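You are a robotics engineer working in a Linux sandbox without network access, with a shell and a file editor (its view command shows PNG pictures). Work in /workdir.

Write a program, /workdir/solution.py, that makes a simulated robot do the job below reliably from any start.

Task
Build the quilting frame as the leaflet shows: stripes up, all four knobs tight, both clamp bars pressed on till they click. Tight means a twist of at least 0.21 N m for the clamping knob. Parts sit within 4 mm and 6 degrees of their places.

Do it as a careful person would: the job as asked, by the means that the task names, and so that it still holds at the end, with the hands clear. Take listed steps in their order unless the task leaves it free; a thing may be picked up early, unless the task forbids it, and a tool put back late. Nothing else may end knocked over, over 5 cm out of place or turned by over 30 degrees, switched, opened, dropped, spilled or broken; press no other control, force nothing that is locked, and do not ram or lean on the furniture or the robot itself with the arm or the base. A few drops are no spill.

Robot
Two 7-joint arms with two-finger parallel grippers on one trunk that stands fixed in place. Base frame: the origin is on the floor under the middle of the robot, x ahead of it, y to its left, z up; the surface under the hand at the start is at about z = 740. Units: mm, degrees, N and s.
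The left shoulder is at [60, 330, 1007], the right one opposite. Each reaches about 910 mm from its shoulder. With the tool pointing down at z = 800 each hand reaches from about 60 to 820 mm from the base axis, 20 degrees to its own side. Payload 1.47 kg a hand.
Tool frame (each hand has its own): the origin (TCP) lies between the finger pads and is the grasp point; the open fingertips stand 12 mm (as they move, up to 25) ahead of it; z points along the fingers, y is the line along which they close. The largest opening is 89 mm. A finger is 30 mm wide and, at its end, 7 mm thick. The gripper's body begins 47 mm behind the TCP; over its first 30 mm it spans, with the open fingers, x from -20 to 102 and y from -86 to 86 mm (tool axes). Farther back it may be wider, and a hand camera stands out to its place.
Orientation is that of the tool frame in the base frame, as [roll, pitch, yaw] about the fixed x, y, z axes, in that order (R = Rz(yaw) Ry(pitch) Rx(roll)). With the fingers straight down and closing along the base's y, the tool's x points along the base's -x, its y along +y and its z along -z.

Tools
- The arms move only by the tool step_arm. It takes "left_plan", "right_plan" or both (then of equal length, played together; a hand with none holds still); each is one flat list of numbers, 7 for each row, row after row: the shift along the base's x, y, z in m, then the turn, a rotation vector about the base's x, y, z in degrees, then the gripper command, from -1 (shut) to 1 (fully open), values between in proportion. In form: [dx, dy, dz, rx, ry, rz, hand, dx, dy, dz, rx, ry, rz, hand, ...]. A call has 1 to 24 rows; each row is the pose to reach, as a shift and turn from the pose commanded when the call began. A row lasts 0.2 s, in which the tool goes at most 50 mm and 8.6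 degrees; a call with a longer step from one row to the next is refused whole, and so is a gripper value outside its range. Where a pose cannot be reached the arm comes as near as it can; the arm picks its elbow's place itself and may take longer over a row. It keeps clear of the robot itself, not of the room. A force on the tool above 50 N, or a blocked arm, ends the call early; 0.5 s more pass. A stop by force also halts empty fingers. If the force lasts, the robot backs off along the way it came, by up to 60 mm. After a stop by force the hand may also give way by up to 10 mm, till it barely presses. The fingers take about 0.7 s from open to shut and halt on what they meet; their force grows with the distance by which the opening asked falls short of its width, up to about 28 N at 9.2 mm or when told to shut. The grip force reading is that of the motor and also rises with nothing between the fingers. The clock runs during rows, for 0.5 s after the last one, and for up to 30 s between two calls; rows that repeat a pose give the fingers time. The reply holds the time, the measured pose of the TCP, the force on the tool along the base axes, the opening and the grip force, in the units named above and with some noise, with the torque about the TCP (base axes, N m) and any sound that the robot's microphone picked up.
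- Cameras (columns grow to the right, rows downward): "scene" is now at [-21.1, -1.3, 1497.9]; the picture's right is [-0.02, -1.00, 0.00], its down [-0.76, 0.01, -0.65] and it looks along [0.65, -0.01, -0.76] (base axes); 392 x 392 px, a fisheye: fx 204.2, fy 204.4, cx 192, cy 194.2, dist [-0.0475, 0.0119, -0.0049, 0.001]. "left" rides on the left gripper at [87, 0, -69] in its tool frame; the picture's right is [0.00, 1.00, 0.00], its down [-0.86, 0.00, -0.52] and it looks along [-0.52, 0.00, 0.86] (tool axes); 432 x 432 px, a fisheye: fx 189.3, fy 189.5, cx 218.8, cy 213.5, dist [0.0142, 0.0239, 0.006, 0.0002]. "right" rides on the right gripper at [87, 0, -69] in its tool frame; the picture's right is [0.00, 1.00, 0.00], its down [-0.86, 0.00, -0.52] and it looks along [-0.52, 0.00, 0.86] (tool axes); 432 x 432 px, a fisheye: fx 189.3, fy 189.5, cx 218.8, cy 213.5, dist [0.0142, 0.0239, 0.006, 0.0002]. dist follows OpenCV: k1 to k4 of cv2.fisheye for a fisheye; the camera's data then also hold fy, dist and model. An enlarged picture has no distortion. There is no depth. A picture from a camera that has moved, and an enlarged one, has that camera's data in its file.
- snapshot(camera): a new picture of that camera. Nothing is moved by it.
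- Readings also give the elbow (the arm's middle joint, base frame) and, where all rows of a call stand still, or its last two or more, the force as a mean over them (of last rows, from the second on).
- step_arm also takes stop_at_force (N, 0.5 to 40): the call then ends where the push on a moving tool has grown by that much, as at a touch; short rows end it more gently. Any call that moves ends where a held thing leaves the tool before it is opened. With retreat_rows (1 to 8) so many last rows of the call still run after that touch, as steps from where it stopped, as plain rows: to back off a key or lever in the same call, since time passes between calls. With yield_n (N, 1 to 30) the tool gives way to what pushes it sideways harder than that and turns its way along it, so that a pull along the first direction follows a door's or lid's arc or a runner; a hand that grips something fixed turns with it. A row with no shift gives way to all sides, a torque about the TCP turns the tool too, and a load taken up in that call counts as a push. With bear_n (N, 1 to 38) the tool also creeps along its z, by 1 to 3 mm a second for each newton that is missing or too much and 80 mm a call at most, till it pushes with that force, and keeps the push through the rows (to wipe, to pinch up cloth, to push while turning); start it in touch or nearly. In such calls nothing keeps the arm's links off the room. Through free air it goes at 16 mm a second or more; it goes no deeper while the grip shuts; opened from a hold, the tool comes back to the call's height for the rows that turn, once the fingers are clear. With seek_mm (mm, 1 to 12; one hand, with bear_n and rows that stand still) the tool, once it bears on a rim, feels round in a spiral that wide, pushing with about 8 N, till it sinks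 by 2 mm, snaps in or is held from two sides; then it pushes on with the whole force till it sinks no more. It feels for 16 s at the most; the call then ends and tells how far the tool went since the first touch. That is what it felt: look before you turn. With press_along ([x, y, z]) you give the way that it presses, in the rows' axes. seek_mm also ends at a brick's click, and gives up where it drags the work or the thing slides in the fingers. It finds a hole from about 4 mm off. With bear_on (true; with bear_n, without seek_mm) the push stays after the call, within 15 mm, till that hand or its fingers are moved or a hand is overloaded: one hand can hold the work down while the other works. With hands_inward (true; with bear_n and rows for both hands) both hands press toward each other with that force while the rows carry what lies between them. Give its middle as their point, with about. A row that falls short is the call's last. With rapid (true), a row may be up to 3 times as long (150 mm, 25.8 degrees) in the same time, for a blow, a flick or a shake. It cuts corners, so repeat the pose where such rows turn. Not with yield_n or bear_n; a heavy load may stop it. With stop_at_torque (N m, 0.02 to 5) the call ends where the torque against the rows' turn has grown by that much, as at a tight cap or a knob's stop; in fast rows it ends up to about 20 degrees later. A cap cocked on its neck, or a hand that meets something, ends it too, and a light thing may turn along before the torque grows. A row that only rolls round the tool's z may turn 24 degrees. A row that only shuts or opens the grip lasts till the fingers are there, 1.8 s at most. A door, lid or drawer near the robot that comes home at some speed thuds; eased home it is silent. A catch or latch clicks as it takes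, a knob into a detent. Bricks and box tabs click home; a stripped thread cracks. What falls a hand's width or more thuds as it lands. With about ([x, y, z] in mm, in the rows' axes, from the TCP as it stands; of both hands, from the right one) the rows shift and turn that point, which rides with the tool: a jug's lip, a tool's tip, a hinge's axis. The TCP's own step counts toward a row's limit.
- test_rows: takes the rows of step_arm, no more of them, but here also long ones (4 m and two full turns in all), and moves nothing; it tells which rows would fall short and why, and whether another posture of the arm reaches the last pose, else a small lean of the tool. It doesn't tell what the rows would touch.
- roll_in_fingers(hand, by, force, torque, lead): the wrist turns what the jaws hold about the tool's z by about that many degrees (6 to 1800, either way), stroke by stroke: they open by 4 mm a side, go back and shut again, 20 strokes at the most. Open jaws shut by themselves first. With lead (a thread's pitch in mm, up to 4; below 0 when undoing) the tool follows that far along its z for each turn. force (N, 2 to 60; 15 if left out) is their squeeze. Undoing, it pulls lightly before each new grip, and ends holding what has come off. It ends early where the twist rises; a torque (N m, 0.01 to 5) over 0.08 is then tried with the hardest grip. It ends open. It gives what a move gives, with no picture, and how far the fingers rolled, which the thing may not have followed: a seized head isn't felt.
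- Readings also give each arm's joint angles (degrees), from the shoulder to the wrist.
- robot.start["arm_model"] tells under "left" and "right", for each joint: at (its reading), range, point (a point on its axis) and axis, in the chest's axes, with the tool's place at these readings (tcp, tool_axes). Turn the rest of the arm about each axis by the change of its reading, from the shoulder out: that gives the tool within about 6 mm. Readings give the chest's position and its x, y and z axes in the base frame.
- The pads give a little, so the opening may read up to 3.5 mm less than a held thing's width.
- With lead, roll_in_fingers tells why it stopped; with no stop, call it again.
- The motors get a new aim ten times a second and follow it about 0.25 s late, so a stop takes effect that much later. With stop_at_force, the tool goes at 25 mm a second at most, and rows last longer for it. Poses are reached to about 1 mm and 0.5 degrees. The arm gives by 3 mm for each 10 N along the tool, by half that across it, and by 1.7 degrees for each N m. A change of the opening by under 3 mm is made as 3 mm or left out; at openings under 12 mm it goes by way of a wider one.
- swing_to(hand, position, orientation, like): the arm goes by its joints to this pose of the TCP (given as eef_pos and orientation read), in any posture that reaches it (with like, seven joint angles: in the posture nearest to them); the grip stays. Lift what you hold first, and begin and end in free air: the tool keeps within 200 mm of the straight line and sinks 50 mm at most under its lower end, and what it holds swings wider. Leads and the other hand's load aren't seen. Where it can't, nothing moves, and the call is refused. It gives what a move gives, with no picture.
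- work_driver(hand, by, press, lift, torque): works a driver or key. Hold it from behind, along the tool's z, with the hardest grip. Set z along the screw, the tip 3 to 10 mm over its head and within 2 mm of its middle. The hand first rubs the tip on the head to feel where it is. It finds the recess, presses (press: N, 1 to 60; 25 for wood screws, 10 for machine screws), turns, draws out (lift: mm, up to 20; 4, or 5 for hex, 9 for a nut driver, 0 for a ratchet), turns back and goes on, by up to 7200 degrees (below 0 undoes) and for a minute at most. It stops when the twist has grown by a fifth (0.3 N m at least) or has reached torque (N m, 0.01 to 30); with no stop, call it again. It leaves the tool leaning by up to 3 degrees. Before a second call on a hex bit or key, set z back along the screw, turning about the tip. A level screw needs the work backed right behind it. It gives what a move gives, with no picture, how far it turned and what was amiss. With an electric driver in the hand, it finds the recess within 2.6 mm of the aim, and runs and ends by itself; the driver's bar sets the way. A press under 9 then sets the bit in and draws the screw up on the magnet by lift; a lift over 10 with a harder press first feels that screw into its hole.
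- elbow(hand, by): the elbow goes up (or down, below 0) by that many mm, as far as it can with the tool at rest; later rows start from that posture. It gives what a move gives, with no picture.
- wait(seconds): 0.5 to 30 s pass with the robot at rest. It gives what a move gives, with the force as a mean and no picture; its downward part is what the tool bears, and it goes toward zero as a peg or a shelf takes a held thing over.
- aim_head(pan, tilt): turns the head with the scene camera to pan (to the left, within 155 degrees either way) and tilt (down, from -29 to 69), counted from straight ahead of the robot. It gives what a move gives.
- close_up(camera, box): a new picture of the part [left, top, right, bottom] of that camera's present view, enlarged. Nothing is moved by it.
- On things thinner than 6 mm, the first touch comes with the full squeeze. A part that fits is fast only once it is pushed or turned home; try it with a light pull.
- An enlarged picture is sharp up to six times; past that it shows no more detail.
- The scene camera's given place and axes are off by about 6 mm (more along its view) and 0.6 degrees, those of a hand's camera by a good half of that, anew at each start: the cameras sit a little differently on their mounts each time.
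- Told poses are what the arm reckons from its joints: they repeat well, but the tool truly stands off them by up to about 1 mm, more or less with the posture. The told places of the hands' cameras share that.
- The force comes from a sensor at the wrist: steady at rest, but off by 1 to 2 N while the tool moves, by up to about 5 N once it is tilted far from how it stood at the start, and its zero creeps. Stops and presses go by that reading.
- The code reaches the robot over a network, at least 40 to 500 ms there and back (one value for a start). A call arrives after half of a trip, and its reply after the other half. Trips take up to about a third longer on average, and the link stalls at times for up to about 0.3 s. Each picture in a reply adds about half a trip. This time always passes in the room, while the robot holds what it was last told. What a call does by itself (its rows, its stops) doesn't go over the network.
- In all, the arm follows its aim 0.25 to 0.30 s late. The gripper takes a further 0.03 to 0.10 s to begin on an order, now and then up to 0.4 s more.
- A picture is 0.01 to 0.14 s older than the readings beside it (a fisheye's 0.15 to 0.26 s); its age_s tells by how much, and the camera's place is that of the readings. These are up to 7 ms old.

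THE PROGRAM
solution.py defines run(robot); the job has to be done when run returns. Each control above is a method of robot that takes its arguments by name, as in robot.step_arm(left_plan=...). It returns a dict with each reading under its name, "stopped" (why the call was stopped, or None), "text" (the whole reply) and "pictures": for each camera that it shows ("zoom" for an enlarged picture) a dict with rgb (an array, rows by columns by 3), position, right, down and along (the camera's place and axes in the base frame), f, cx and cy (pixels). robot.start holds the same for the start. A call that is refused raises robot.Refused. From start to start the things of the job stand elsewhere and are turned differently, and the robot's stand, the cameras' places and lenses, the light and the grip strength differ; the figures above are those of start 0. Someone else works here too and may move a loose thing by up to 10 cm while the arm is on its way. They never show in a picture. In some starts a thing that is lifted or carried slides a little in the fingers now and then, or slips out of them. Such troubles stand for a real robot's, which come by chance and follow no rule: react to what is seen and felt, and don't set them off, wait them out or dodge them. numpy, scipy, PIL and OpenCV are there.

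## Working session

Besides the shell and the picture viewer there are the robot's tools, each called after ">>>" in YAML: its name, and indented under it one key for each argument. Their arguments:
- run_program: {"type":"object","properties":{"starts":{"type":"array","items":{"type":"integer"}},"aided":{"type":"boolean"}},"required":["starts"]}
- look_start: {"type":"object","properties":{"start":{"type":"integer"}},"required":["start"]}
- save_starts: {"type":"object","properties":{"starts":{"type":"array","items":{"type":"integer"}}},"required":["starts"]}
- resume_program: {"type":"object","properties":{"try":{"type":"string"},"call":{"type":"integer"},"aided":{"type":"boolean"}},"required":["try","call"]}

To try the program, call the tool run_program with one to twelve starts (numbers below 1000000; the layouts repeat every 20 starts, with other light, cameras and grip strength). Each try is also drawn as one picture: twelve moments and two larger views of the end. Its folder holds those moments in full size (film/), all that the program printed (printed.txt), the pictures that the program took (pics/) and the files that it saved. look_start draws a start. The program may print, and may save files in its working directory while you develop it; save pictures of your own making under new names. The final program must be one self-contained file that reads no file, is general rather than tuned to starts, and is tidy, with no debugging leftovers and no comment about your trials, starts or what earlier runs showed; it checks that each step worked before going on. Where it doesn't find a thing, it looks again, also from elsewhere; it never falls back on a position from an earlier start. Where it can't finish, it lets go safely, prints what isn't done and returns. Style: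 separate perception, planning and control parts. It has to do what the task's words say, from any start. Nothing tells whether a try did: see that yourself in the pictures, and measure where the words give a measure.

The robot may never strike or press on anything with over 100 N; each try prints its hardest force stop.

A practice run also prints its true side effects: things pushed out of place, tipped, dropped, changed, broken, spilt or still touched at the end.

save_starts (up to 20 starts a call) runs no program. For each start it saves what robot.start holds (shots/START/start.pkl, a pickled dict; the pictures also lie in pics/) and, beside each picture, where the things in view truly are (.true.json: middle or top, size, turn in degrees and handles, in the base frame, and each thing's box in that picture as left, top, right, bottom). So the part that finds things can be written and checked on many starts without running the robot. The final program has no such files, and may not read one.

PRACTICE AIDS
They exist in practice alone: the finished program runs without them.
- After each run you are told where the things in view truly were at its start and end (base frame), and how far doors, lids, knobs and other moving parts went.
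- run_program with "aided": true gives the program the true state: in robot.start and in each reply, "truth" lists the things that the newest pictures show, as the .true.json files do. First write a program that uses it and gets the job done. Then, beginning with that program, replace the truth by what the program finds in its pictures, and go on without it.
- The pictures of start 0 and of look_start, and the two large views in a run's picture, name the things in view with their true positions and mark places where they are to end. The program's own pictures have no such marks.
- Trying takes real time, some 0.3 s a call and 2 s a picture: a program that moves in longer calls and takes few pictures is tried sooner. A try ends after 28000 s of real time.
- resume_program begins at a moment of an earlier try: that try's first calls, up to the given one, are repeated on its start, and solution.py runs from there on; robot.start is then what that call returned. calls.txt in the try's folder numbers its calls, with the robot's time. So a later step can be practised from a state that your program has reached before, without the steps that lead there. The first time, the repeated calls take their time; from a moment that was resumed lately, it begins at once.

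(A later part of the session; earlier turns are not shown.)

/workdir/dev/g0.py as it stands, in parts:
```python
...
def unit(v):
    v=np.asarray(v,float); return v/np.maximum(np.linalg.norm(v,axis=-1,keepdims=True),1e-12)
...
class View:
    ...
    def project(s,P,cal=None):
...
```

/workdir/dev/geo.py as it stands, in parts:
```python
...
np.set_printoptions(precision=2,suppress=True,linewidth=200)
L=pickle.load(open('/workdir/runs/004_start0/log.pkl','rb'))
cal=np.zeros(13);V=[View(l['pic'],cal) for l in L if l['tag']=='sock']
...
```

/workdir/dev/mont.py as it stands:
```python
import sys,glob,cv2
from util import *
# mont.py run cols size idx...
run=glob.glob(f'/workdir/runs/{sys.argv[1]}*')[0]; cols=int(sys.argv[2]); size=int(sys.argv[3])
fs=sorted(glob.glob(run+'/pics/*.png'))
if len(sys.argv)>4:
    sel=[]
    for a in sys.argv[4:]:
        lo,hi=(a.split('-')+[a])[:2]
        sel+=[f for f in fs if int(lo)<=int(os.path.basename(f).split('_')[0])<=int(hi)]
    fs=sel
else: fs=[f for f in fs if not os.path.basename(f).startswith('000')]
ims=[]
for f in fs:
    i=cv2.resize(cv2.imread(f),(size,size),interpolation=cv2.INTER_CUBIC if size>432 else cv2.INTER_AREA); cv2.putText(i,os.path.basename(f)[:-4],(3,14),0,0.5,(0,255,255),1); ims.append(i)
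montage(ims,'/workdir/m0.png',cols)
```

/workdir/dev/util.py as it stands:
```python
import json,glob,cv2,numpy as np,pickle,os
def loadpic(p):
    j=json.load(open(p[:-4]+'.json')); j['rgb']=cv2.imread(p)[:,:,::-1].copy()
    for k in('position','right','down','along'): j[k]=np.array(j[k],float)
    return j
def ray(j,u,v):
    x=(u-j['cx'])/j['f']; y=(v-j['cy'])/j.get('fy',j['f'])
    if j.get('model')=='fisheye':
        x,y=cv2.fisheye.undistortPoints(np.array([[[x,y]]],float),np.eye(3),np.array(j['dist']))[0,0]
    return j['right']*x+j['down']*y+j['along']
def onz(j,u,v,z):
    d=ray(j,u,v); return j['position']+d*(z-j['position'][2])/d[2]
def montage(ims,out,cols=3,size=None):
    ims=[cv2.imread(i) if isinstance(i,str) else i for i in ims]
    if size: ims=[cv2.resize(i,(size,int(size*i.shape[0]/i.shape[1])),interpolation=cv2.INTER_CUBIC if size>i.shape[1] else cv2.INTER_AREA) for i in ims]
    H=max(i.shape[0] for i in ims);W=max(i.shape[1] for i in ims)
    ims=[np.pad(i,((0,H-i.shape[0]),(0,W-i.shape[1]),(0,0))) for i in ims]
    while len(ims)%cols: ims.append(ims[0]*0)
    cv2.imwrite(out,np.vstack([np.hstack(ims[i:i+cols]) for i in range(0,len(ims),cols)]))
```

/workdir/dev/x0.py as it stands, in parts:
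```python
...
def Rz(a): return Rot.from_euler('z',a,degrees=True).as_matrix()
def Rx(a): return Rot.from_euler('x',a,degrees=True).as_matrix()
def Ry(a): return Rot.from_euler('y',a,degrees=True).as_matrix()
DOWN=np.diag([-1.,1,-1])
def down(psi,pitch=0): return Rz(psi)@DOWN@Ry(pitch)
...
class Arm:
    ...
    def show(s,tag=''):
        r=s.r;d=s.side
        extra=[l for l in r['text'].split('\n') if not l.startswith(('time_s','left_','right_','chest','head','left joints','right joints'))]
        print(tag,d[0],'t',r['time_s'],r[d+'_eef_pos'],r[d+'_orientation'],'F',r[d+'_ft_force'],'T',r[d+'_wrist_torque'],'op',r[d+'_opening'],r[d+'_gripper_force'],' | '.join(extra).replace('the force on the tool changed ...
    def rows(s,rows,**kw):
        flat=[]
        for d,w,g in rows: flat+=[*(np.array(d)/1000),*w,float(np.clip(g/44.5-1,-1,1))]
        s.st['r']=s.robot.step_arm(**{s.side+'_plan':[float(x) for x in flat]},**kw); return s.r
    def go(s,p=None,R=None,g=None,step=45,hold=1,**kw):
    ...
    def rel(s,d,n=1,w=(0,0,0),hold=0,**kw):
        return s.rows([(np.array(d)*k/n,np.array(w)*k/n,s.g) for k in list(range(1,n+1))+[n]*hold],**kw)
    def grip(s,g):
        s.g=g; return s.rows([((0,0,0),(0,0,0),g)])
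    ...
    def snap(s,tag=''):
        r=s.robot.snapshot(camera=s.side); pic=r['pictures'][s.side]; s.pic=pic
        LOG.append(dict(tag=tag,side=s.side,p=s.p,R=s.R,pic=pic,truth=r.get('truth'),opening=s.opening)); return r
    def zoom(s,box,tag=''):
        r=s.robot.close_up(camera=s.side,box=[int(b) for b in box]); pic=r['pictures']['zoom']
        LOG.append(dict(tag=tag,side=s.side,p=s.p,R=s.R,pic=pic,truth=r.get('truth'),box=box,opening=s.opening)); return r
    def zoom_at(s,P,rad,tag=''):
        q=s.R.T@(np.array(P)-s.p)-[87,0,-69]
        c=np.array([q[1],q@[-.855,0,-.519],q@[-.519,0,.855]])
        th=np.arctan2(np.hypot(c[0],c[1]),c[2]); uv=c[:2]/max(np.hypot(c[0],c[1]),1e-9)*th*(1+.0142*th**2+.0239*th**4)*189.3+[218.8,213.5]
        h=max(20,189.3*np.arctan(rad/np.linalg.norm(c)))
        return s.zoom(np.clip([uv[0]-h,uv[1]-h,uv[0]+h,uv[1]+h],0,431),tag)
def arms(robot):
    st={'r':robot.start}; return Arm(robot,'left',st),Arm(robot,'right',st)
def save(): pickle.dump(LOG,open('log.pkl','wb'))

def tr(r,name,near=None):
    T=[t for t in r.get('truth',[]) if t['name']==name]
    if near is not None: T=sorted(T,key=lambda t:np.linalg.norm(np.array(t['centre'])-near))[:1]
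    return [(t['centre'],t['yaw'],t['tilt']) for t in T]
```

```bash
cd /workdir; cat > dev/e7.py <<'E'
def run(robot):
    L,R=arms(robot)
    L.g=50;L.rel([0,0,80],n=2);L.go([400,200,980],down(0))
    A=R;S=np.array([397.2,-294.8])
    A.go([316,-164,940],down(0),g=55);A.go([316,-164,777],hold=2);A.grip(0)
    A.go([316,-164,920]);A.go([*S,920]);A.go([*S,896],hold=2)
    A.rel([0,0,-12],n=6,stop_at_force=4);A.show('down')
    def stroke(deg,rate=24,**kw):
        n=int(np.ceil(abs(deg)/rate));return A.rel([0,0,0],n=n,w=(0,0,-deg),**kw)
    stroke(320,stop_at_torque=0.15);A.show('first');tot=320
    for k in range(8):
        try:
            A.rows([((0,0,0),(0,0,0),42)]+[((0,0,0),(0,0,320*i/8),42) for i in range(1,9)],rapid=True)
        except robot.Refused as e:
            print(e);A.rows([((0,0,0),(0,0,0),42)]+[((0,0,0),(0,0,320*i/14),42) for i in range(1,15)])
        A.show('back');y0=A.r['right_orientation'][2]
        A.g=0;A.rows([((0,0,-1.1),(0,0,0),42),((0,0,-1.1),(0,0,0),0)]+[((0,0,-1.1),(0,0,-320*i/14),0) for i in range(1,15)],stop_at_torque=0.15);A.show('fwd')
        tot+=(y0-A.r['right_orientation'][2])%360
        if A.r['stopped']: break
    print('tot',tot)
    for k in range(14):
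        A.rel([0,0,0],n=2);A.show('still')
        if abs(A.r['right_wrist_torque'][2])>.36: break
        stroke(4,hold=2);A.show('slow')
    A.grip(50);A.show('open');A.rel([0,0,60],n=2);print(tr(A.zoom_at([*S,870],35,'held'),'clamping knob',A.p))
    stroke(-((180-A.r['right_orientation'][2])%360));A.go([330,-400,1000],down(0))
    A=L;Rb=Rz(16)@Ry(11)
    c=np.array([546,209,759.]);Rt=Rb@DOWN;P=c+Rb[:,2]*24
    A.go(P+[0,0,120],Rt,g=45);A.go(P+Rb[:,2]*25);A.go(P,stop_at_force=4);A.grip(0)
    A.go(P+[0,0,150]);A.go([350,50,1050],down(90));A.go([350,50,1050],Ry(50)@down(90),hold=3);A.show()
    r=robot.snapshot(camera='scene');c=r['pictures']['scene'];q=A.p+A.R[:,2]*20-c['position'];q=np.array([q@c['right'],q@c['down'],q@c['along']])
    uv=q[:2]/np.hypot(*q[:2])*np.arctan2(np.hypot(*q[:2]),q[2])*204+[192,194]
    r=robot.close_up(camera='scene',box=[int(x) for x in(*(uv-38),*(uv+38))]);print(tr(r,'clamp bar'))
    A.go([350,50,950],down(90));A.go([396.6,-179.2,950],down(90.6));A.go([396.6,-179.2,900],hold=3)
    print(tr(A.snap('heldbar'),'clamp bar',A.p));A.show()
    A.rel([0,0,-30],n=10,stop_at_force=5);A.show('touch');print(tr(A.snap('heldbar'),'clamp bar',A.p))
    for f in (12,20,28,35):
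        A.rel([0,0,0],n=6,bear_n=f);A.show(f'bear{f}');print(tr(A.snap('heldbar'),'clamp bar',A.p))
        if 'click' in A.r['text']: break
    A.grip(45);A.rel([0,0,70],n=2);print(tr(A.snap('heldbar'),'clamp bar',A.p))
    save()
E
cat dev/x0.py dev/e7.py > solution.py
```

```text
(no output)
```

>>> resume_program:
  try: "007_start0"
  call: 138
  aided: true

```text
start 0: the program ran to its end; ended at 514 s after 74 calls; force stops 0; side effects: none; picture: runs/009_start0/film.png
truly, at the start (base frame, mm): frame base middle [473.0, -178.0, 759.0], turned -90.0 degrees; frame leg middle [533.0, 12.0, 802.0], turned -90.0 degrees; frame leg middle [533.0, -368.0, 802.0], turned -90.0 degrees; frame leg middle [458.0, 12.0, 802.0], turned -90.0 degrees; frame leg middle [458.0, -368.0, 802.0], turned -90.0 degrees; short rail middle [512.0, 65.0, 754.0], turned -177.0 degrees; striped long rail middle [428.0, 132.0, 754.0], turned 0.0 degrees; short rail middle [482.0, -416.0, 754.0], turned -1.0 degrees; striped long rail middle [428.0, -488.0, 754.0], turned 0.0 degrees; clamping knob middle [308.0, 67.0, 756.0], turned 63.0 degrees; clamping knob middle [316.0, -164.0, 756.0], turned 20.0 degrees; clamping knob middle [292.0, -227.0, 756.0], turned -34.0 degrees; clamping knob middle [254.0, -299.0, 755.0], turned -85.0 degrees; clamp bar middle [546.0, 209.0, 759.0], turned 16.0 degrees; clamp bar middle [540.0, -563.0, 760.0], turned -173.0 degrees; bar rest middle [448.0, 197.0, 755.0], turned -90.0 degrees
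truly, at the end (base frame, mm): frame base middle [468.0, -179.0, 759.0], turned -90.0 degrees; frame leg middle [540.0, -64.0, 808.0], turned -89.0 degrees; frame leg middle [542.0, -294.0, 808.0], turned -90.0 degrees; frame leg middle [395.0, -65.0, 808.0], turned -91.0 degrees; frame leg middle [397.0, -295.0, 808.0], turned -91.0 degrees; short rail middle [467.0, -64.0, 835.0], turned -180.0 degrees; striped long rail middle [397.0, -180.0, 847.0], turned 91.0 degrees; short rail middle [469.0, -295.0, 835.0], turned 0.0 degrees; striped long rail middle [540.0, -179.0, 847.0], turned -90.0 degrees; clamping knob middle [395.0, -65.0, 861.0], turned 53.0 degrees; clamping knob middle [397.0, -295.0, 861.0], turned -3.0 degrees; clamping knob middle [292.0, -227.0, 756.0], turned -34.0 degrees; clamping knob middle [254.0, -299.0, 755.0], turned -85.0 degrees; clamp bar middle [397.0, -180.0, 855.0], turned 91.0 degrees; clamp bar middle [540.0, -564.0, 760.0], turned -172.0 degrees; red project board middle [428.0, -178.0, 744.0], turned -90.0 degrees
, -0.1] T [-0.03, 0.08, 0.03] op 30.0 27.6 
slow r t 460.8 [397.0, -293.5, 882.3] [179.8, 0.1, -79.6] F [0.8, 2.8, -0.3] T [0.04, 0.12, 0.35] op 30.0 28.0 
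still r t 461.9 [397.0, -293.5, 882.3] [179.8, 0.1, -79.8] F [0.8, 2.6, -0.3] T [0.05, 0.12, 0.29] op 30.0 27.8 
slow r t 463.2 [397.1, -293.5, 882.3] [179.8, 0.1, -83.6] F [0.8, 2.5, -0.3] T [0.02, 0.08, 0.4] op 30.0 28.3 
still r t 464.3 [397.1, -293.5, 882.3] [179.8, 0.1, -83.7] F [0.7, 2.7, -0.3] T [-0.07, 0.06, 0.24] op 30.0 28.0 
slow r t 465.6 [397.1, -293.5, 882.3] [179.9, 0.1, -87.6] F [0.9, -0.1, -0.3] T [0.02, 0.09, 0.37] op 30.0 27.6 
still r t 466.7 [397.1, -293.5, 882.3] [179.9, 0.1, -87.7] F [0.8, -0.1, -0.3] T [-0.03, 0.08, 0.28] op 30.0 28.3 
slow r t 468.0 [397.1, -293.7, 882.3] [179.9, 0.2, -91.3] F [0.8, -0.4, -0.3] T [-0.01, 0.08, 0.43] op 30.0 28.0 
still r t 469.1 [397.1, -293.7, 882.3] [179.9, 0.2, -91.5] F [0.7, -0.8, -0.2] T [-0.04, 0.08, 0.32] op 30.0 27.6 
slow r t 470.4 [397.2, -293.5, 882.3] [179.9, 0.1, -95.2] F [0.8, 0.4, -0.3] T [0.0, 0.08, 0.52] op 30.0 27.4 
still r t 471.5 [397.2, -293.5, 882.3] [179.9, 0.1, -95.4] F [0.7, 0.7, -0.3] T [-0.02, 0.07, 0.38] op 30.0 27.9 
open r t 472.6 [397.2, -293.6, 882.3] [179.9, 0.1, -96.4] F [0.5, 0.0, -0.3] T [-0.01, 0.08, 0.0] op 50.5 0.2 
[([397.0, -295.0, 861.0], -3.0, 0)]
 l t 492.3 [350.5, 50.3, 1049.6] [130.4, 0.0, -89.8] F [0.7, 1.1, -1.1] T [-0.08, 0.13, 0.15] op 20.5 28.2 
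[([333.0, 50.0, 1035.0], 90.0, 53), ([540.0, -563.0, 760.0], -173.0, 12)]
[([396.0, -179.0, 877.0], 90.0, 3)]
 l t 498.9 [396.3, -179.1, 900.5] [-179.9, 0.0, -89.6] F [-0.8, -0.2, -0.9] T [0.06, -0.1, 0.02] op 20.5 28.0 
touch l t 501.8 [396.8, -179.6, 880.5] [-179.6, 0.1, -89.6] F [-0.7, 0.7, 1.5] T [0.09, -0.25, 0.03] op 20.0 27.6 stopped in row 10 (left hand): FORCE
[([397.0, -179.0, 857.0], 91.0, 1)]
bear12 l t 504.0 [397.0, -179.6, 878.4] [-179.6, -0.1, -89.4] F [-3.4, 5.5, 11.6] T [0.16, -0.08, 0.07] op 20.0 28.1 heard: snap
[([397.0, -179.0, 855.0], 91.0, 0)]
bear20 l t 506.1 [397.0, -179.9, 878.3] [-179.6, -0.1, -89.4] F [-5.2, 7.2, 19.8] T [0.31, -0.02, 0.08] op 20.0 27.7 
[([397.0, -180.0, 855.0], 91.0, 0)]
bear28 l t 508.3 [397.1, -180.1, 878.3] [-179.6, -0.1, -89.4] F [-6.7, 11.2, 27.6] T [0.39, 0.13, 0.08] op 20.0 28.0 
[([397.0, -180.0, 855.0], 91.0, 0)]
bear35 l t 510.5 [397.2, -180.3, 878.2] [-179.6, -0.1, -89.4] F [-6.9, 13.5, 33.3] T [0.5, 0.2, 0.03] op 20.0 27.9 
[([397.0, -180.0, 855.0], 91.0, 0)]
[([397.0, -180.0, 855.0], 91.0, 0)]
```

```bash
cd /workdir; head -24 runs/009*/printed.txt | cut -c1-250; cd dev; python3 mont.py 009 4 400 1-300
```

```text
down r t 395.7 [397.3, -294.1, 889.8] [-180.0, 0.1, -179.9] F [0.7, -0.6, 0.6] T [0.0, 0.08, 0.01] op 30.8 27.7 stopped in row 5 (right hand): FORCE
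first r t 399.6 [397.2, -294.0, 889.3] [-179.9, 0.0, -139.8] F [1.5, -0.4, -2.1] T [0.02, 0.04, 0.03] op 30.8 28.1 
row 2 steps farther than a row can; nothing moved
back r t 403.7 [396.8, -294.0, 889.7] [-180.0, -0.1, -179.8] F [0.7, -0.1, 0.0] T [0.01, 0.11, 0.0] op 42.0 0.1 
fwd r t 409.6 [397.0, -293.9, 888.8] [180.0, -0.2, -140.0] F [0.5, 0.0, -0.3] T [0.03, 0.1, 0.02] op 30.0 27.9 
row 2 steps farther than a row can; nothing moved
back r t 413.6 [396.7, -294.1, 889.2] [180.0, 0.1, -179.9] F [0.6, 0.0, -0.1] T [0.01, 0.09, 0.0] op 42.0 0.1 
fwd r t 418.1 [397.2, -294.1, 888.1] [-179.9, -0.1, -140.2] F [0.8, -0.2, -0.2] T [0.01, 0.05, 0.02] op 30.8 28.1 
row 2 steps farther than a row can; nothing moved
back r t 423.0 [397.0, -293.6, 887.4] [179.9, -0.1, -180.0] F [0.7, 0.0, -0.2] T [-0.01, 0.11, 0.0] op 42.0 0.0 
fwd r t 427.5 [397.1, -294.0, 885.9] [179.9, 0.0, -140.0] F [0.5, -0.3, -0.4] T [-0.01, 0.12, 0.03] op 30.8 27.7 
row 2 steps farther than a row can; nothing moved
back r t 431.6 [396.9, -293.8, 886.1] [180.0, 0.2, -179.7] F [0.8, -0.1, -0.4] T [0.01, 0.12, 0.0] op 41.5 0.0 
fwd r t 436.2 [397.2, -293.8, 885.1] [179.9, -0.1, -140.0] F [-0.1, -0.4, -0.4] T [0.04, 0.18, 0.03] op 30.0 28.2 
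row 2 steps farther than a row can; nothing moved
back r t 440.3 [396.7, -293.5, 885.1] [-179.9, 0.0, -179.6] F [0.5, 0.0, -0.2] T [0.0, 0.08, 0.0] op 42.5 0.0 
fwd r t 444.9 [397.1, -294.0, 883.9] [180.0, 0.1, -140.3] F [0.4, -0.1, -0.2] T [0.04, 0.12, 0.04] op 30.8 28.0 
row 2 steps farther than a row can; nothing moved
back r t 448.9 [396.8, -294.0, 884.3] [-179.9, 0.0, -179.9] F [0.4, -0.3, -0.4] T [0.03, 0.07, 0.01] op 42.0 0.1 
fwd r t 453.5 [396.9, -293.5, 882.3] [179.8, 0.0, -68.6] F [0.7, 2.5, -0.3] T [0.04, 0.12, -0.13] op 30.0 27.7 stopped in row 14 (right hand): the torque grew by the amount asked; the commanded pose is now the measured one
tot 2170.2
still r t 454.6 [396.9, -293.5, 882.3] [179.8, 0.0, -68.4] F [0.8, 2.4, -0.3] T [0.12, 0.09, -0.07] op 30.0 27.4 
slow r t 455.9 [397.0, -293.5, 882.3] [179.8, 0.0, -72.1] F [0.4, 2.5, -0.3] T [0.01, 0.11, 0.19] op 30.0 27.6 
still r t 457.0 [397.0, -293.5, 882.3] [179.8, 0.0, -72.2] F [0.4, 2.6, -0.2] T [-0.01, 0.11, 0.15] op 30.0 28.2 
```

View /workdir/m0.png

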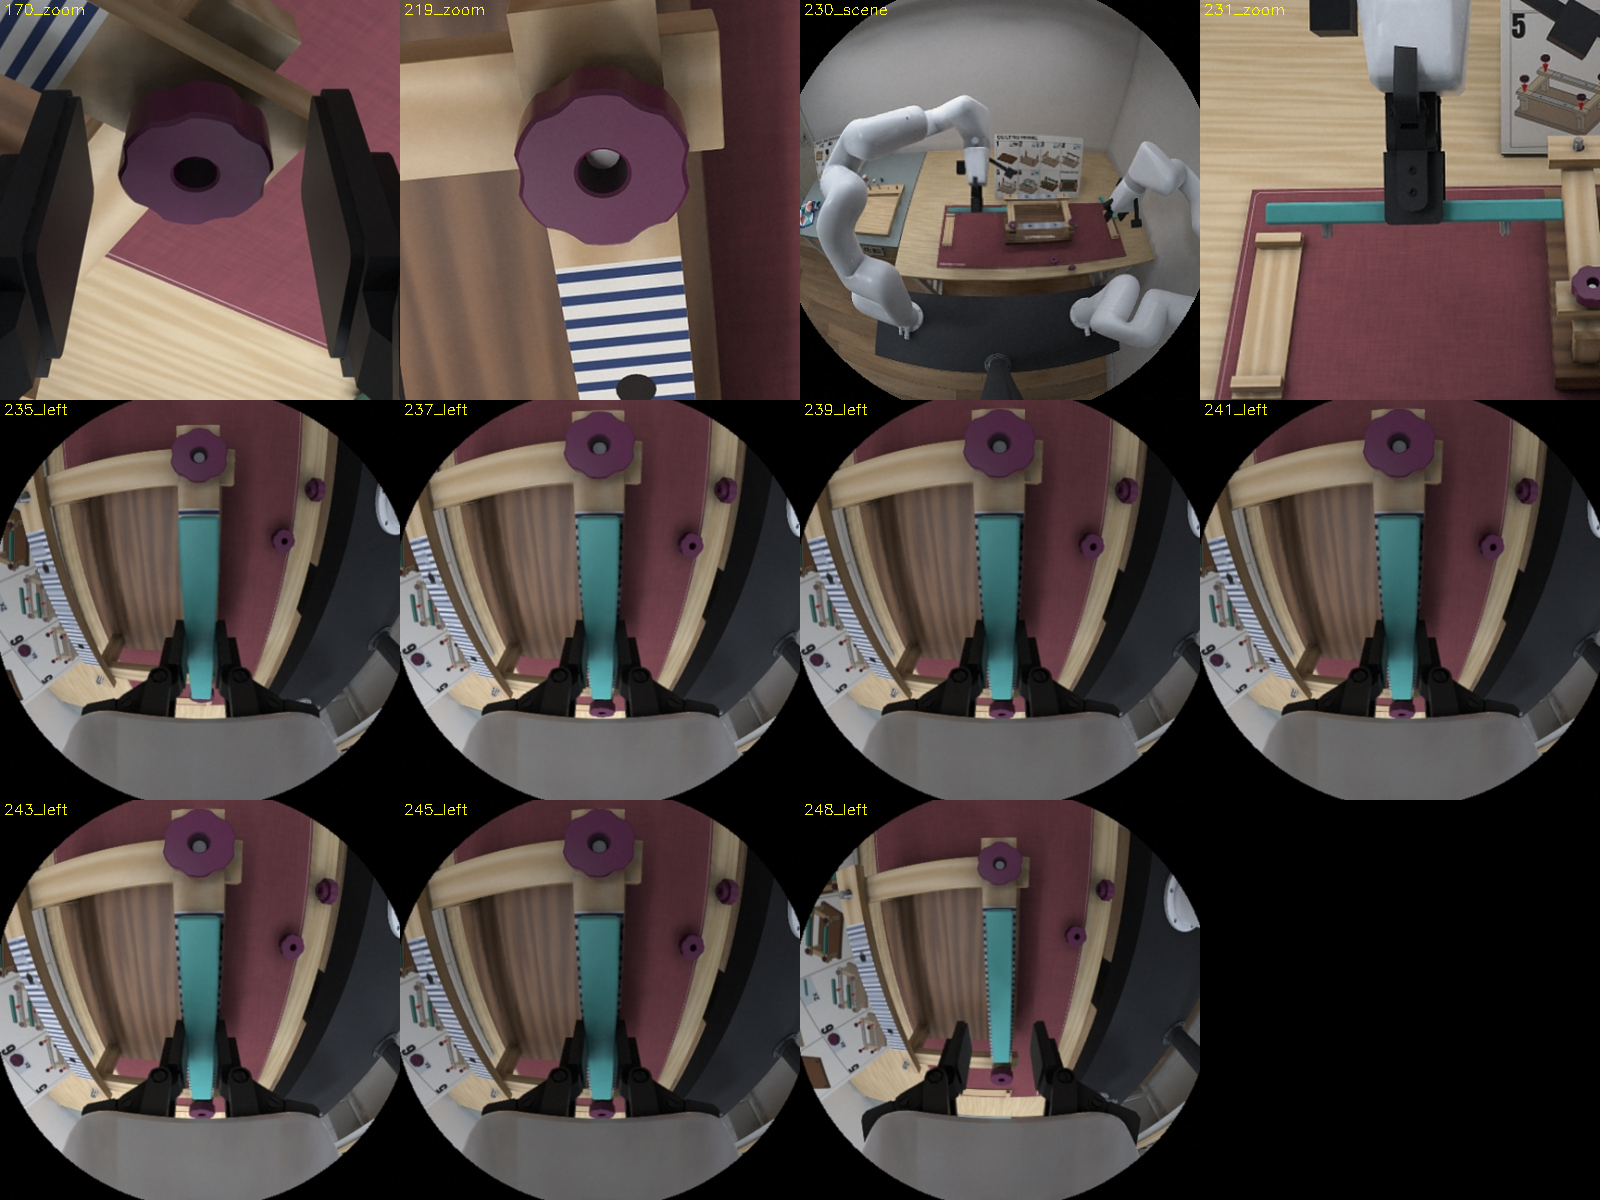

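```bash
cd /workdir/dev; cat > env.py <<'E'
from g0 import *; from util import *
np.set_printoptions(precision=1,suppress=True)
def tri(obs):
    A=0;b=0
    for j,u,v in obs:
        d=unit(ray(j,u,v));M=np.eye(3)-np.outer(d,d);A=A+M;b=b+M@j['position']
    return np.linalg.solve(A,b)
a=loadpic('/workdir/runs/002_start0/pics/001_zoom.png');s=392/640
b=loadpic('/workdir/runs/002_start0/pics/002_zoom.png');t=432/640
f=lambda u,v:((640-(u-640))*t,(640-v)*t)
print('leaf bottom-left',tri([(a,38*s,537*s),(b,*f(778,532))]),'bottom-right',tri([(a,557*s,537*s),(b,*f(1218,532))]))
print('mid line',tri([(a,310*s,368*s),(b,*f(981,378))]), 'row top',tri([(a,321*s,190*s),(b,*f(963,181))]))
for u,v in((38,537),(557,537)): print(onz(a,u*s,v*s,740))
for z in (980,1000,1020): print(onz(a,35*s,147*s,z))
ims=[]
for p in ('/workdir/shots/0/pics/000_scene.png','/workdir/shots/13/pics/000_scene.png','/workdir/shots/16/pics/000_scene.png','/workdir/shots/16/pics/000_right.png'):
    v=View(loadpic(p),np.zeros(13));X,Y=np.meshgrid(np.arange(1300,0,-3.),np.arange(1000,-1100,-3.),indexing='ij')
    uv=v.project(np.stack([X,Y,X*0+740],-1)).astype(np.float32);im=cv2.remap(v.pic['rgb'][:,:,::-1].copy(),uv[...,0],uv[...,1],1)
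    for y in range(-1000,1000,100): cv2.putText(im,str(y//100),((1000-y)//3-5,12),0,.35,(0,255,255));im[::6,(1000-y)//3]=255
    for x in range(100,1300,100): cv2.putText(im,str(x//100),(0,(1300-x)//3),0,.35,(0,255,255));im[(1300-x)//3,::6]=255
    ims.append(im)
montage(ims,'/workdir/m0.png',2)
# gripper views, rectified into the tool's planes
L=pickle.load(open('/workdir/runs/004_start0/log.pkl','rb'));ims=[]
for l in L:
    if l['tag']!='grip' or l['pic']['f']<300: continue
    v=View(l['pic'],np.zeros(13));A,Z=np.meshgrid(np.arange(-120,120,.6),np.arange(-170,50,.6))
    P=np.stack([A,0*A,Z],-1) if not ims else np.stack([0*A,A,Z],-1)
    uv=v.project(P@l['RR'].T+l['Rp']).astype(np.float32);im=cv2.remap(v.pic['rgb'][:,:,::-1].copy(),uv[...,0],uv[...,1],1)
    im=(np.sqrt(im/255)*255).astype(np.uint8)
    for k in range(-160,121,20):
        if k>-120: im[::5,min(399,int((k+120)/.6))]=(0,255,255) if k else (0,0,255)
        if k<50: im[int((k+170)/.6),::5]=(0,255,255) if k else (0,0,255)
    cv2.putText(im,str(l['op']),(3,14),0,.5,(0,0,255));ims.append(im)
montage(ims,'/workdir/m1.png',3)
E
python3 env.py
```

```text
leaf bottom-left [612.6  -6.7 747.7] bottom-right [ 621.4 -431.3  731.7]
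mid line [ 673.4 -215.2  872.4] row top [ 745.8 -215.5  976.3]
[618.2  -6.9 740. ]
[ 611.7 -428.4  740. ]
[803.5  -7.8 980. ]
[ 771.7   -7.5 1000. ]
[ 739.8   -7.3 1020. ]
```

View /workdir/m0.png

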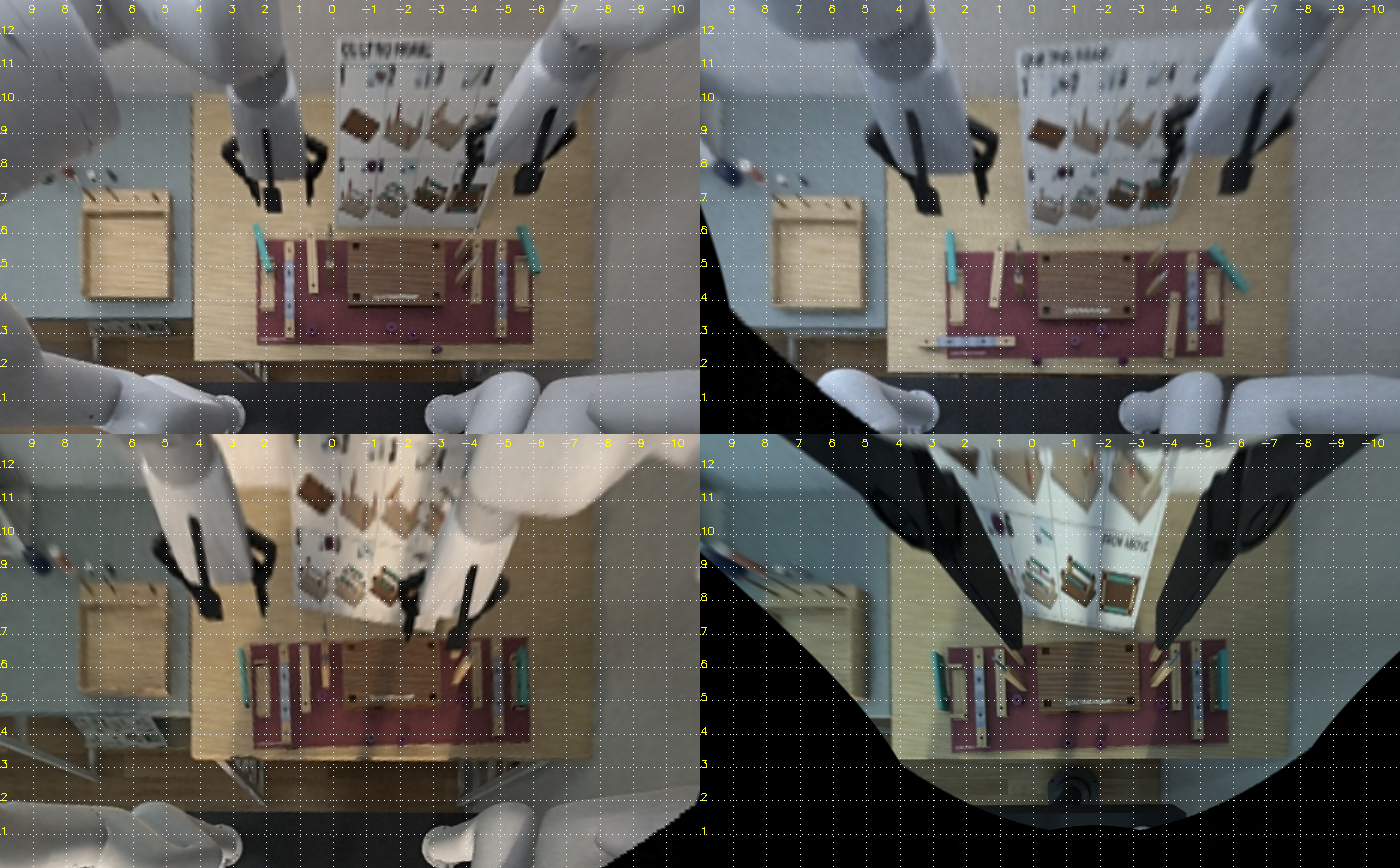

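View /workdir/m1.png

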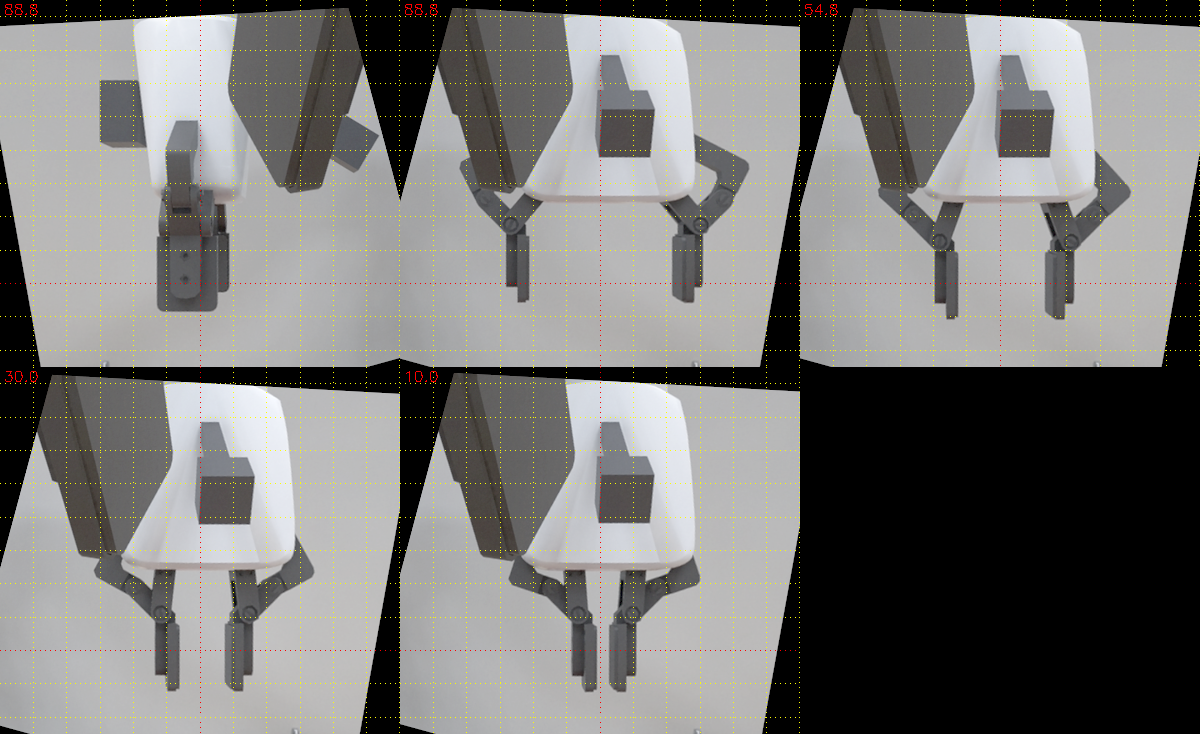

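```bash
cd /workdir; cat > dev/e8.py <<'E'
def run(robot):
    L,R=arms(robot)
    T={}
    for t in robot.start['truth']: T.setdefault(t['name'],[]).append(t)
    B=np.array(T['frame base'][0]['centre']);B[2]=770
    known={}
    def note(r):
        for t in r.get('truth',[]): known[(t['name'],tuple(np.round(np.array(t['centre'])/15)))]=t
    note(robot.start)
    def cam(A,c,psi,tilt=np.eye(3)):
        Rt=tilt@down(psi);A.go(np.array(c)-Rt@[87,0,-69],Rt,hold=2)
        if 'reach' in A.r['text']: A.show('REACH')
    R.go([330,-430,1060],down(-30))
    for A,s in((L,1),(R,-1)):
        cam(A,[B[0]-150,B[1]+s*130,1080],s*10);note(A.snap('survey'));note(A.zoom([80,20,356,296],'survey'));A.zoom_at(B,175,'cal')
        cam(A,[B[0]-40,B[1]+s*300,1080],s*80);note(A.snap('survey'));note(A.zoom([80,30,356,306],'survey'))
        things=[t for t in known.values() if (t['centre'][1]-B[1])*s>0]
        bar=[t for t in things if t['name']=='clamp bar'][0];c=np.array(bar['centre'])
        cam(A,[*(c[:2]+[-20,-s*110]),950],s*80);A.zoom_at(c,105,'bar');
        cam(A,[*(c[:2]+[-100,0]),930],s*20);A.zoom_at(c,105,'bar')
        ks=sorted([t for t in things if t['name']=='clamping knob'],key=lambda t:-t['tilt'])
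        for i,k in enumerate(ks):
            if i and not k['tilt']: break
            c=np.array(k['centre'])
            cam(A,[*(c[:2]+[0,0]),960],s*50);A.zoom_at(c,35,'knob')
            cam(A,[*(c[:2]+[0,-s*100]),940],s*90);A.zoom_at(c,35,'knob')
        cam(A,[B[0]-60,B[1]+s*10,1040],s*40);A.zoom_at(B,175,'cal')
        cam(A,[B[0]-30,B[1]+s*170,1010],s*40,Rx(-s*30));A.zoom_at(B,175,'cal')
        cam(A,[B[0]-10,B[1]+s*40,1040],s*200);A.zoom_at(B,175,'cal')
        A.go([330,s*430,1060],down(s*90))
    save()
E
cat dev/x0.py dev/e8.py > solution.py
```

```text
(no output)
```

>>> run_program:
  starts: [3,8]
  aided: true

```text
start 3: the program ran to its end; ended at 74 s after 45 calls; force stops 0; side effects: none; picture: runs/010_start3/film.png
truly, at the start (base frame, mm): frame base middle [570.0, 14.0, 759.0], turned -88.0 degrees; frame leg middle [624.0, 206.0, 802.0], turned -88.0 degrees; frame leg middle [635.0, -174.0, 802.0], turned -88.0 degrees; frame leg middle [549.0, 204.0, 802.0], turned -88.0 degrees; frame leg middle [560.0, -176.0, 802.0], turned -88.0 degrees; short rail middle [558.0, 264.0, 754.0], turned 2.0 degrees; striped long rail middle [516.0, 323.0, 754.0], turned 2.0 degrees; short rail middle [572.0, -236.0, 754.0], turned 2.0 degrees; striped long rail middle [533.0, -297.0, 754.0], turned 2.0 degrees; clamping knob middle [391.0, 216.0, 756.0], turned -127.0 degrees; clamping knob middle [384.0, 6.0, 756.0], turned -78.0 degrees; clamping knob middle [406.0, 115.0, 756.0], turned -6.0 degrees; clamping knob middle [389.0, 60.0, 756.0], turned 71.0 degrees; clamp bar middle [560.0, 419.0, 756.0], turned -139.0 degrees; clamp bar middle [484.0, -418.0, 750.0], turned 176.0 degrees; bar rest middle [534.0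, 388.0, 755.0], turned -88.0 degrees
truly, at the end (base frame, mm): frame base middle [570.0, 14.0, 759.0], turned -88.0 degrees; frame leg middle [624.0, 206.0, 802.0], turned -88.0 degrees; frame leg middle [635.0, -174.0, 802.0], turned -88.0 degrees; frame leg middle [549.0, 204.0, 802.0], turned -88.0 degrees; frame leg middle [560.0, -176.0, 802.0], turned -88.0 degrees; short rail middle [558.0, 264.0, 754.0], turned 2.0 degrees; striped long rail middle [516.0, 323.0, 754.0], turned 2.0 degrees; short rail middle [572.0, -236.0, 754.0], turned 2.0 degrees; striped long rail middle [533.0, -297.0, 754.0], turned 2.0 degrees; clamping knob middle [391.0, 216.0, 756.0], turned -127.0 degrees; clamping knob middle [384.0, 6.0, 756.0], turned -78.0 degrees; clamping knob middle [406.0, 115.0, 756.0], turned -6.0 degrees; clamping knob middle [389.0, 60.0, 756.0], turned 71.0 degrees; clamp bar middle [560.0, 419.0, 756.0], turned -139.0 degrees; clamp bar middle [484.0, -418.0, 750.0], turned 176.0 degrees; bar rest middle [534.0, 388.0, 755.0], turned -88.0 degrees

start 8: the program ran to its end; ended at 67 s after 45 calls; force stops 0; side effects: none; picture: runs/010_start8/film.png
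truly, at the start (base frame, mm): frame base middle [527.0, -23.0, 759.0], turned -90.0 degrees; frame leg middle [586.0, 168.0, 802.0], turned -90.0 degrees; frame leg middle [588.0, -212.0, 802.0], turned -90.0 degrees; frame leg middle [511.0, 167.0, 802.0], turned -90.0 degrees; frame leg middle [513.0, -213.0, 802.0], turned -90.0 degrees; short rail middle [521.0, 227.0, 754.0], turned 0.0 degrees; striped long rail middle [481.0, 287.0, 754.0], turned 0.0 degrees; short rail middle [524.0, -273.0, 754.0], turned 0.0 degrees; striped long rail middle [484.0, -333.0, 754.0], turned 0.0 degrees; clamping knob middle [332.0, -249.0, 756.0], turned -26.0 degrees; clamping knob middle [376.0, -120.0, 756.0], turned -34.0 degrees; clamping knob middle [385.0, 89.0, 756.0], turned -130.0 degrees; clamping knob middle [418.0, -202.0, 756.0], turned -79.0 degrees; clamp bar middle [561.0, 392.0, 754.0], turned 156.0 degrees; clamp bar middle [456.0, -470.0, 750.0], turned 165.0 degrees; bar rest middle [501.0, 352.0, 755.0], turned -90.0 degrees
truly, at the end (base frame, mm): frame base middle [527.0, -23.0, 759.0], turned -90.0 degrees; frame leg middle [586.0, 168.0, 802.0], turned -90.0 degrees; frame leg middle [588.0, -212.0, 802.0], turned -90.0 degrees; frame leg middle [511.0, 167.0, 802.0], turned -90.0 degrees; frame leg middle [513.0, -213.0, 802.0], turned -90.0 degrees; short rail middle [521.0, 227.0, 754.0], turned 0.0 degrees; striped long rail middle [481.0, 287.0, 754.0], turned 0.0 degrees; short rail middle [524.0, -273.0, 754.0], turned 0.0 degrees; striped long rail middle [484.0, -333.0, 754.0], turned 0.0 degrees; clamping knob middle [332.0, -249.0, 756.0], turned -26.0 degrees; clamping knob middle [376.0, -120.0, 756.0], turned -34.0 degrees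; clamping knob middle [385.0, 89.0, 756.0], turned -130.0 degrees; clamping knob middle [418.0, -202.0, 756.0], turned -79.0 degrees; clamp bar middle [561.0, 392.0, 754.0], turned 156.0 degrees; clamp bar middle [456.0, -470.0, 750.0], turned 165.0 degrees; bar rest middle [504.0, -398.0, 755.0], turned -90.0 degrees
```

```bash
cd /workdir; ls -d runs/*; cd dev; python3 mont.py 010 7 240 1-300
```

```text
runs/002_start0
runs/003_start0
runs/004_start0
runs/005_start0
runs/006_start0
runs/007_start0
runs/008_start0
runs/009_start0
runs/010_start3
runs/010_start8
```

View /workdir/m0.png

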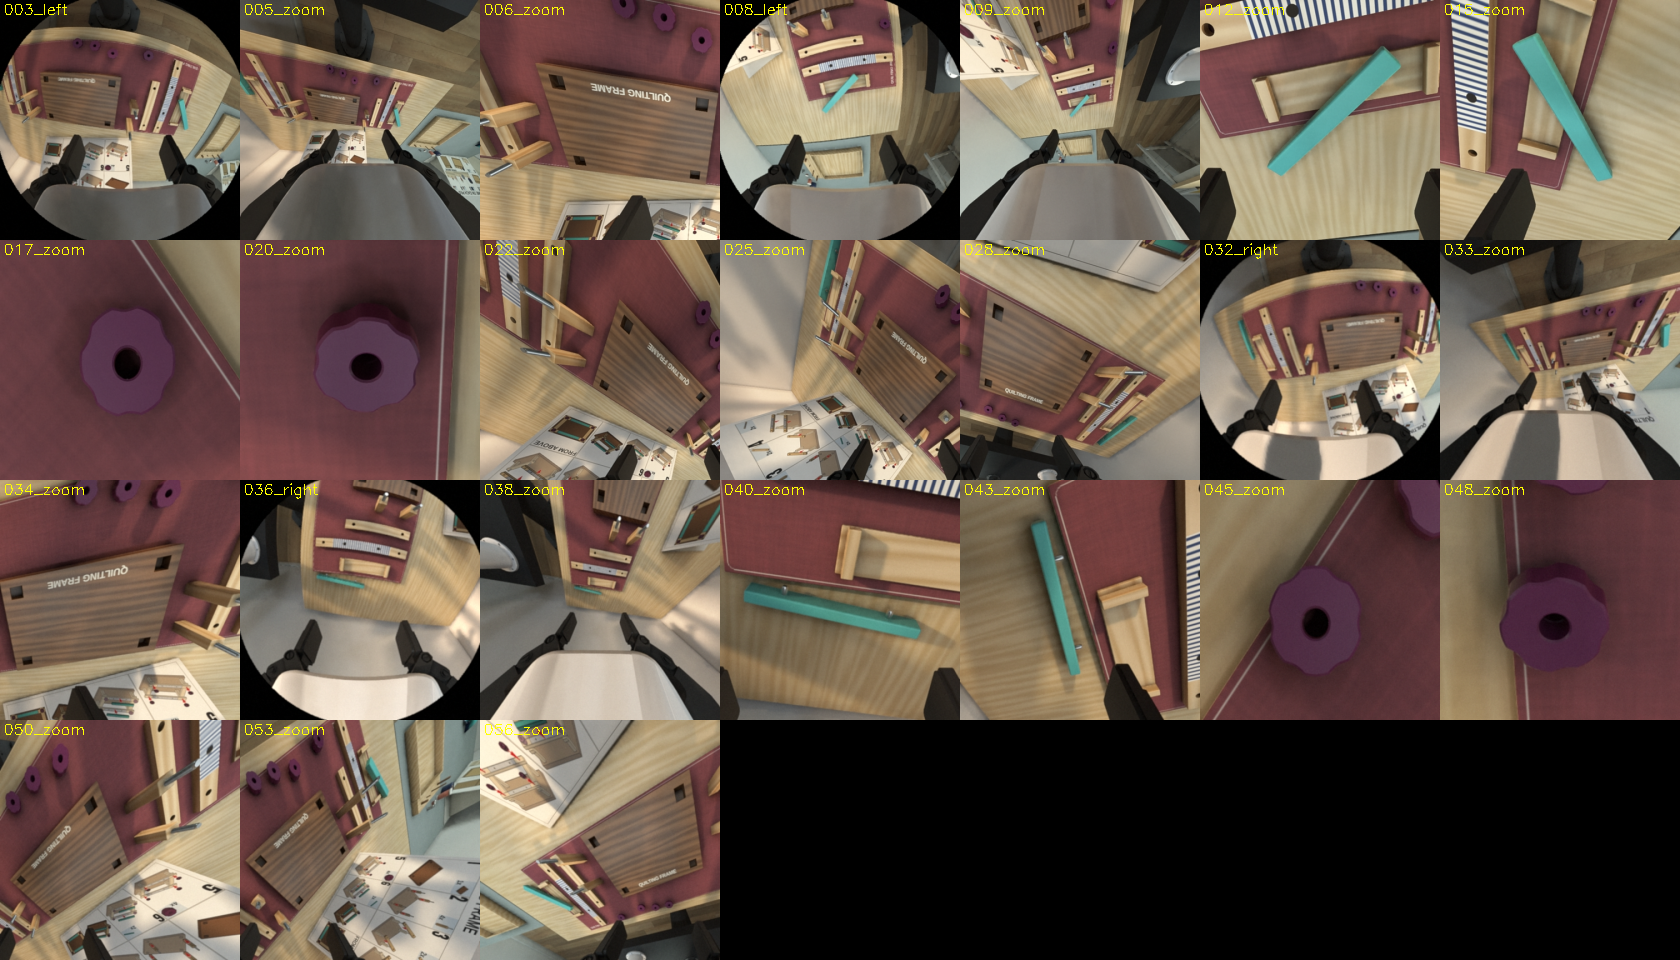

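```bash
cd /workdir; sed -i "s/cam(A,\[B\[0\]-150,B\[1\]+s\*130,1080\],s\*10);note(A.snap('survey'));note(A.zoom(\[80,20,356,296\],'survey'))/cam(A,[B[0]-150,B[1]+s*130,1040],s*10);note(A.snap('survey'));note(A.zoom_at([B[0],B[1]+s*270,760],190,'survey'))/; s/cam(A,\[B\[0\]-40,B\[1\]+s\*300,1080\],s\*80);note(A.snap('survey'));note(A.zoom(\[80,30,356,306\],'survey'))/cam(A,[B[0]-40,B[1]+s*250,1040],s*80);note(A.snap('survey'))/" dev/e8.py; grep -n survey dev/e8.py | cut -c1-150; cat dev/x0.py dev/e8.py > solution.py
```

```text
15:        cam(A,[B[0]-150,B[1]+s*130,1040],s*10);note(A.snap('survey'));note(A.zoom_at([B[0],B[1]+s*270,760],190,'survey'));A.zoom_at(B,175,'cal')
16:        cam(A,[B[0]-40,B[1]+s*250,1040],s*80);note(A.snap('survey'))
```

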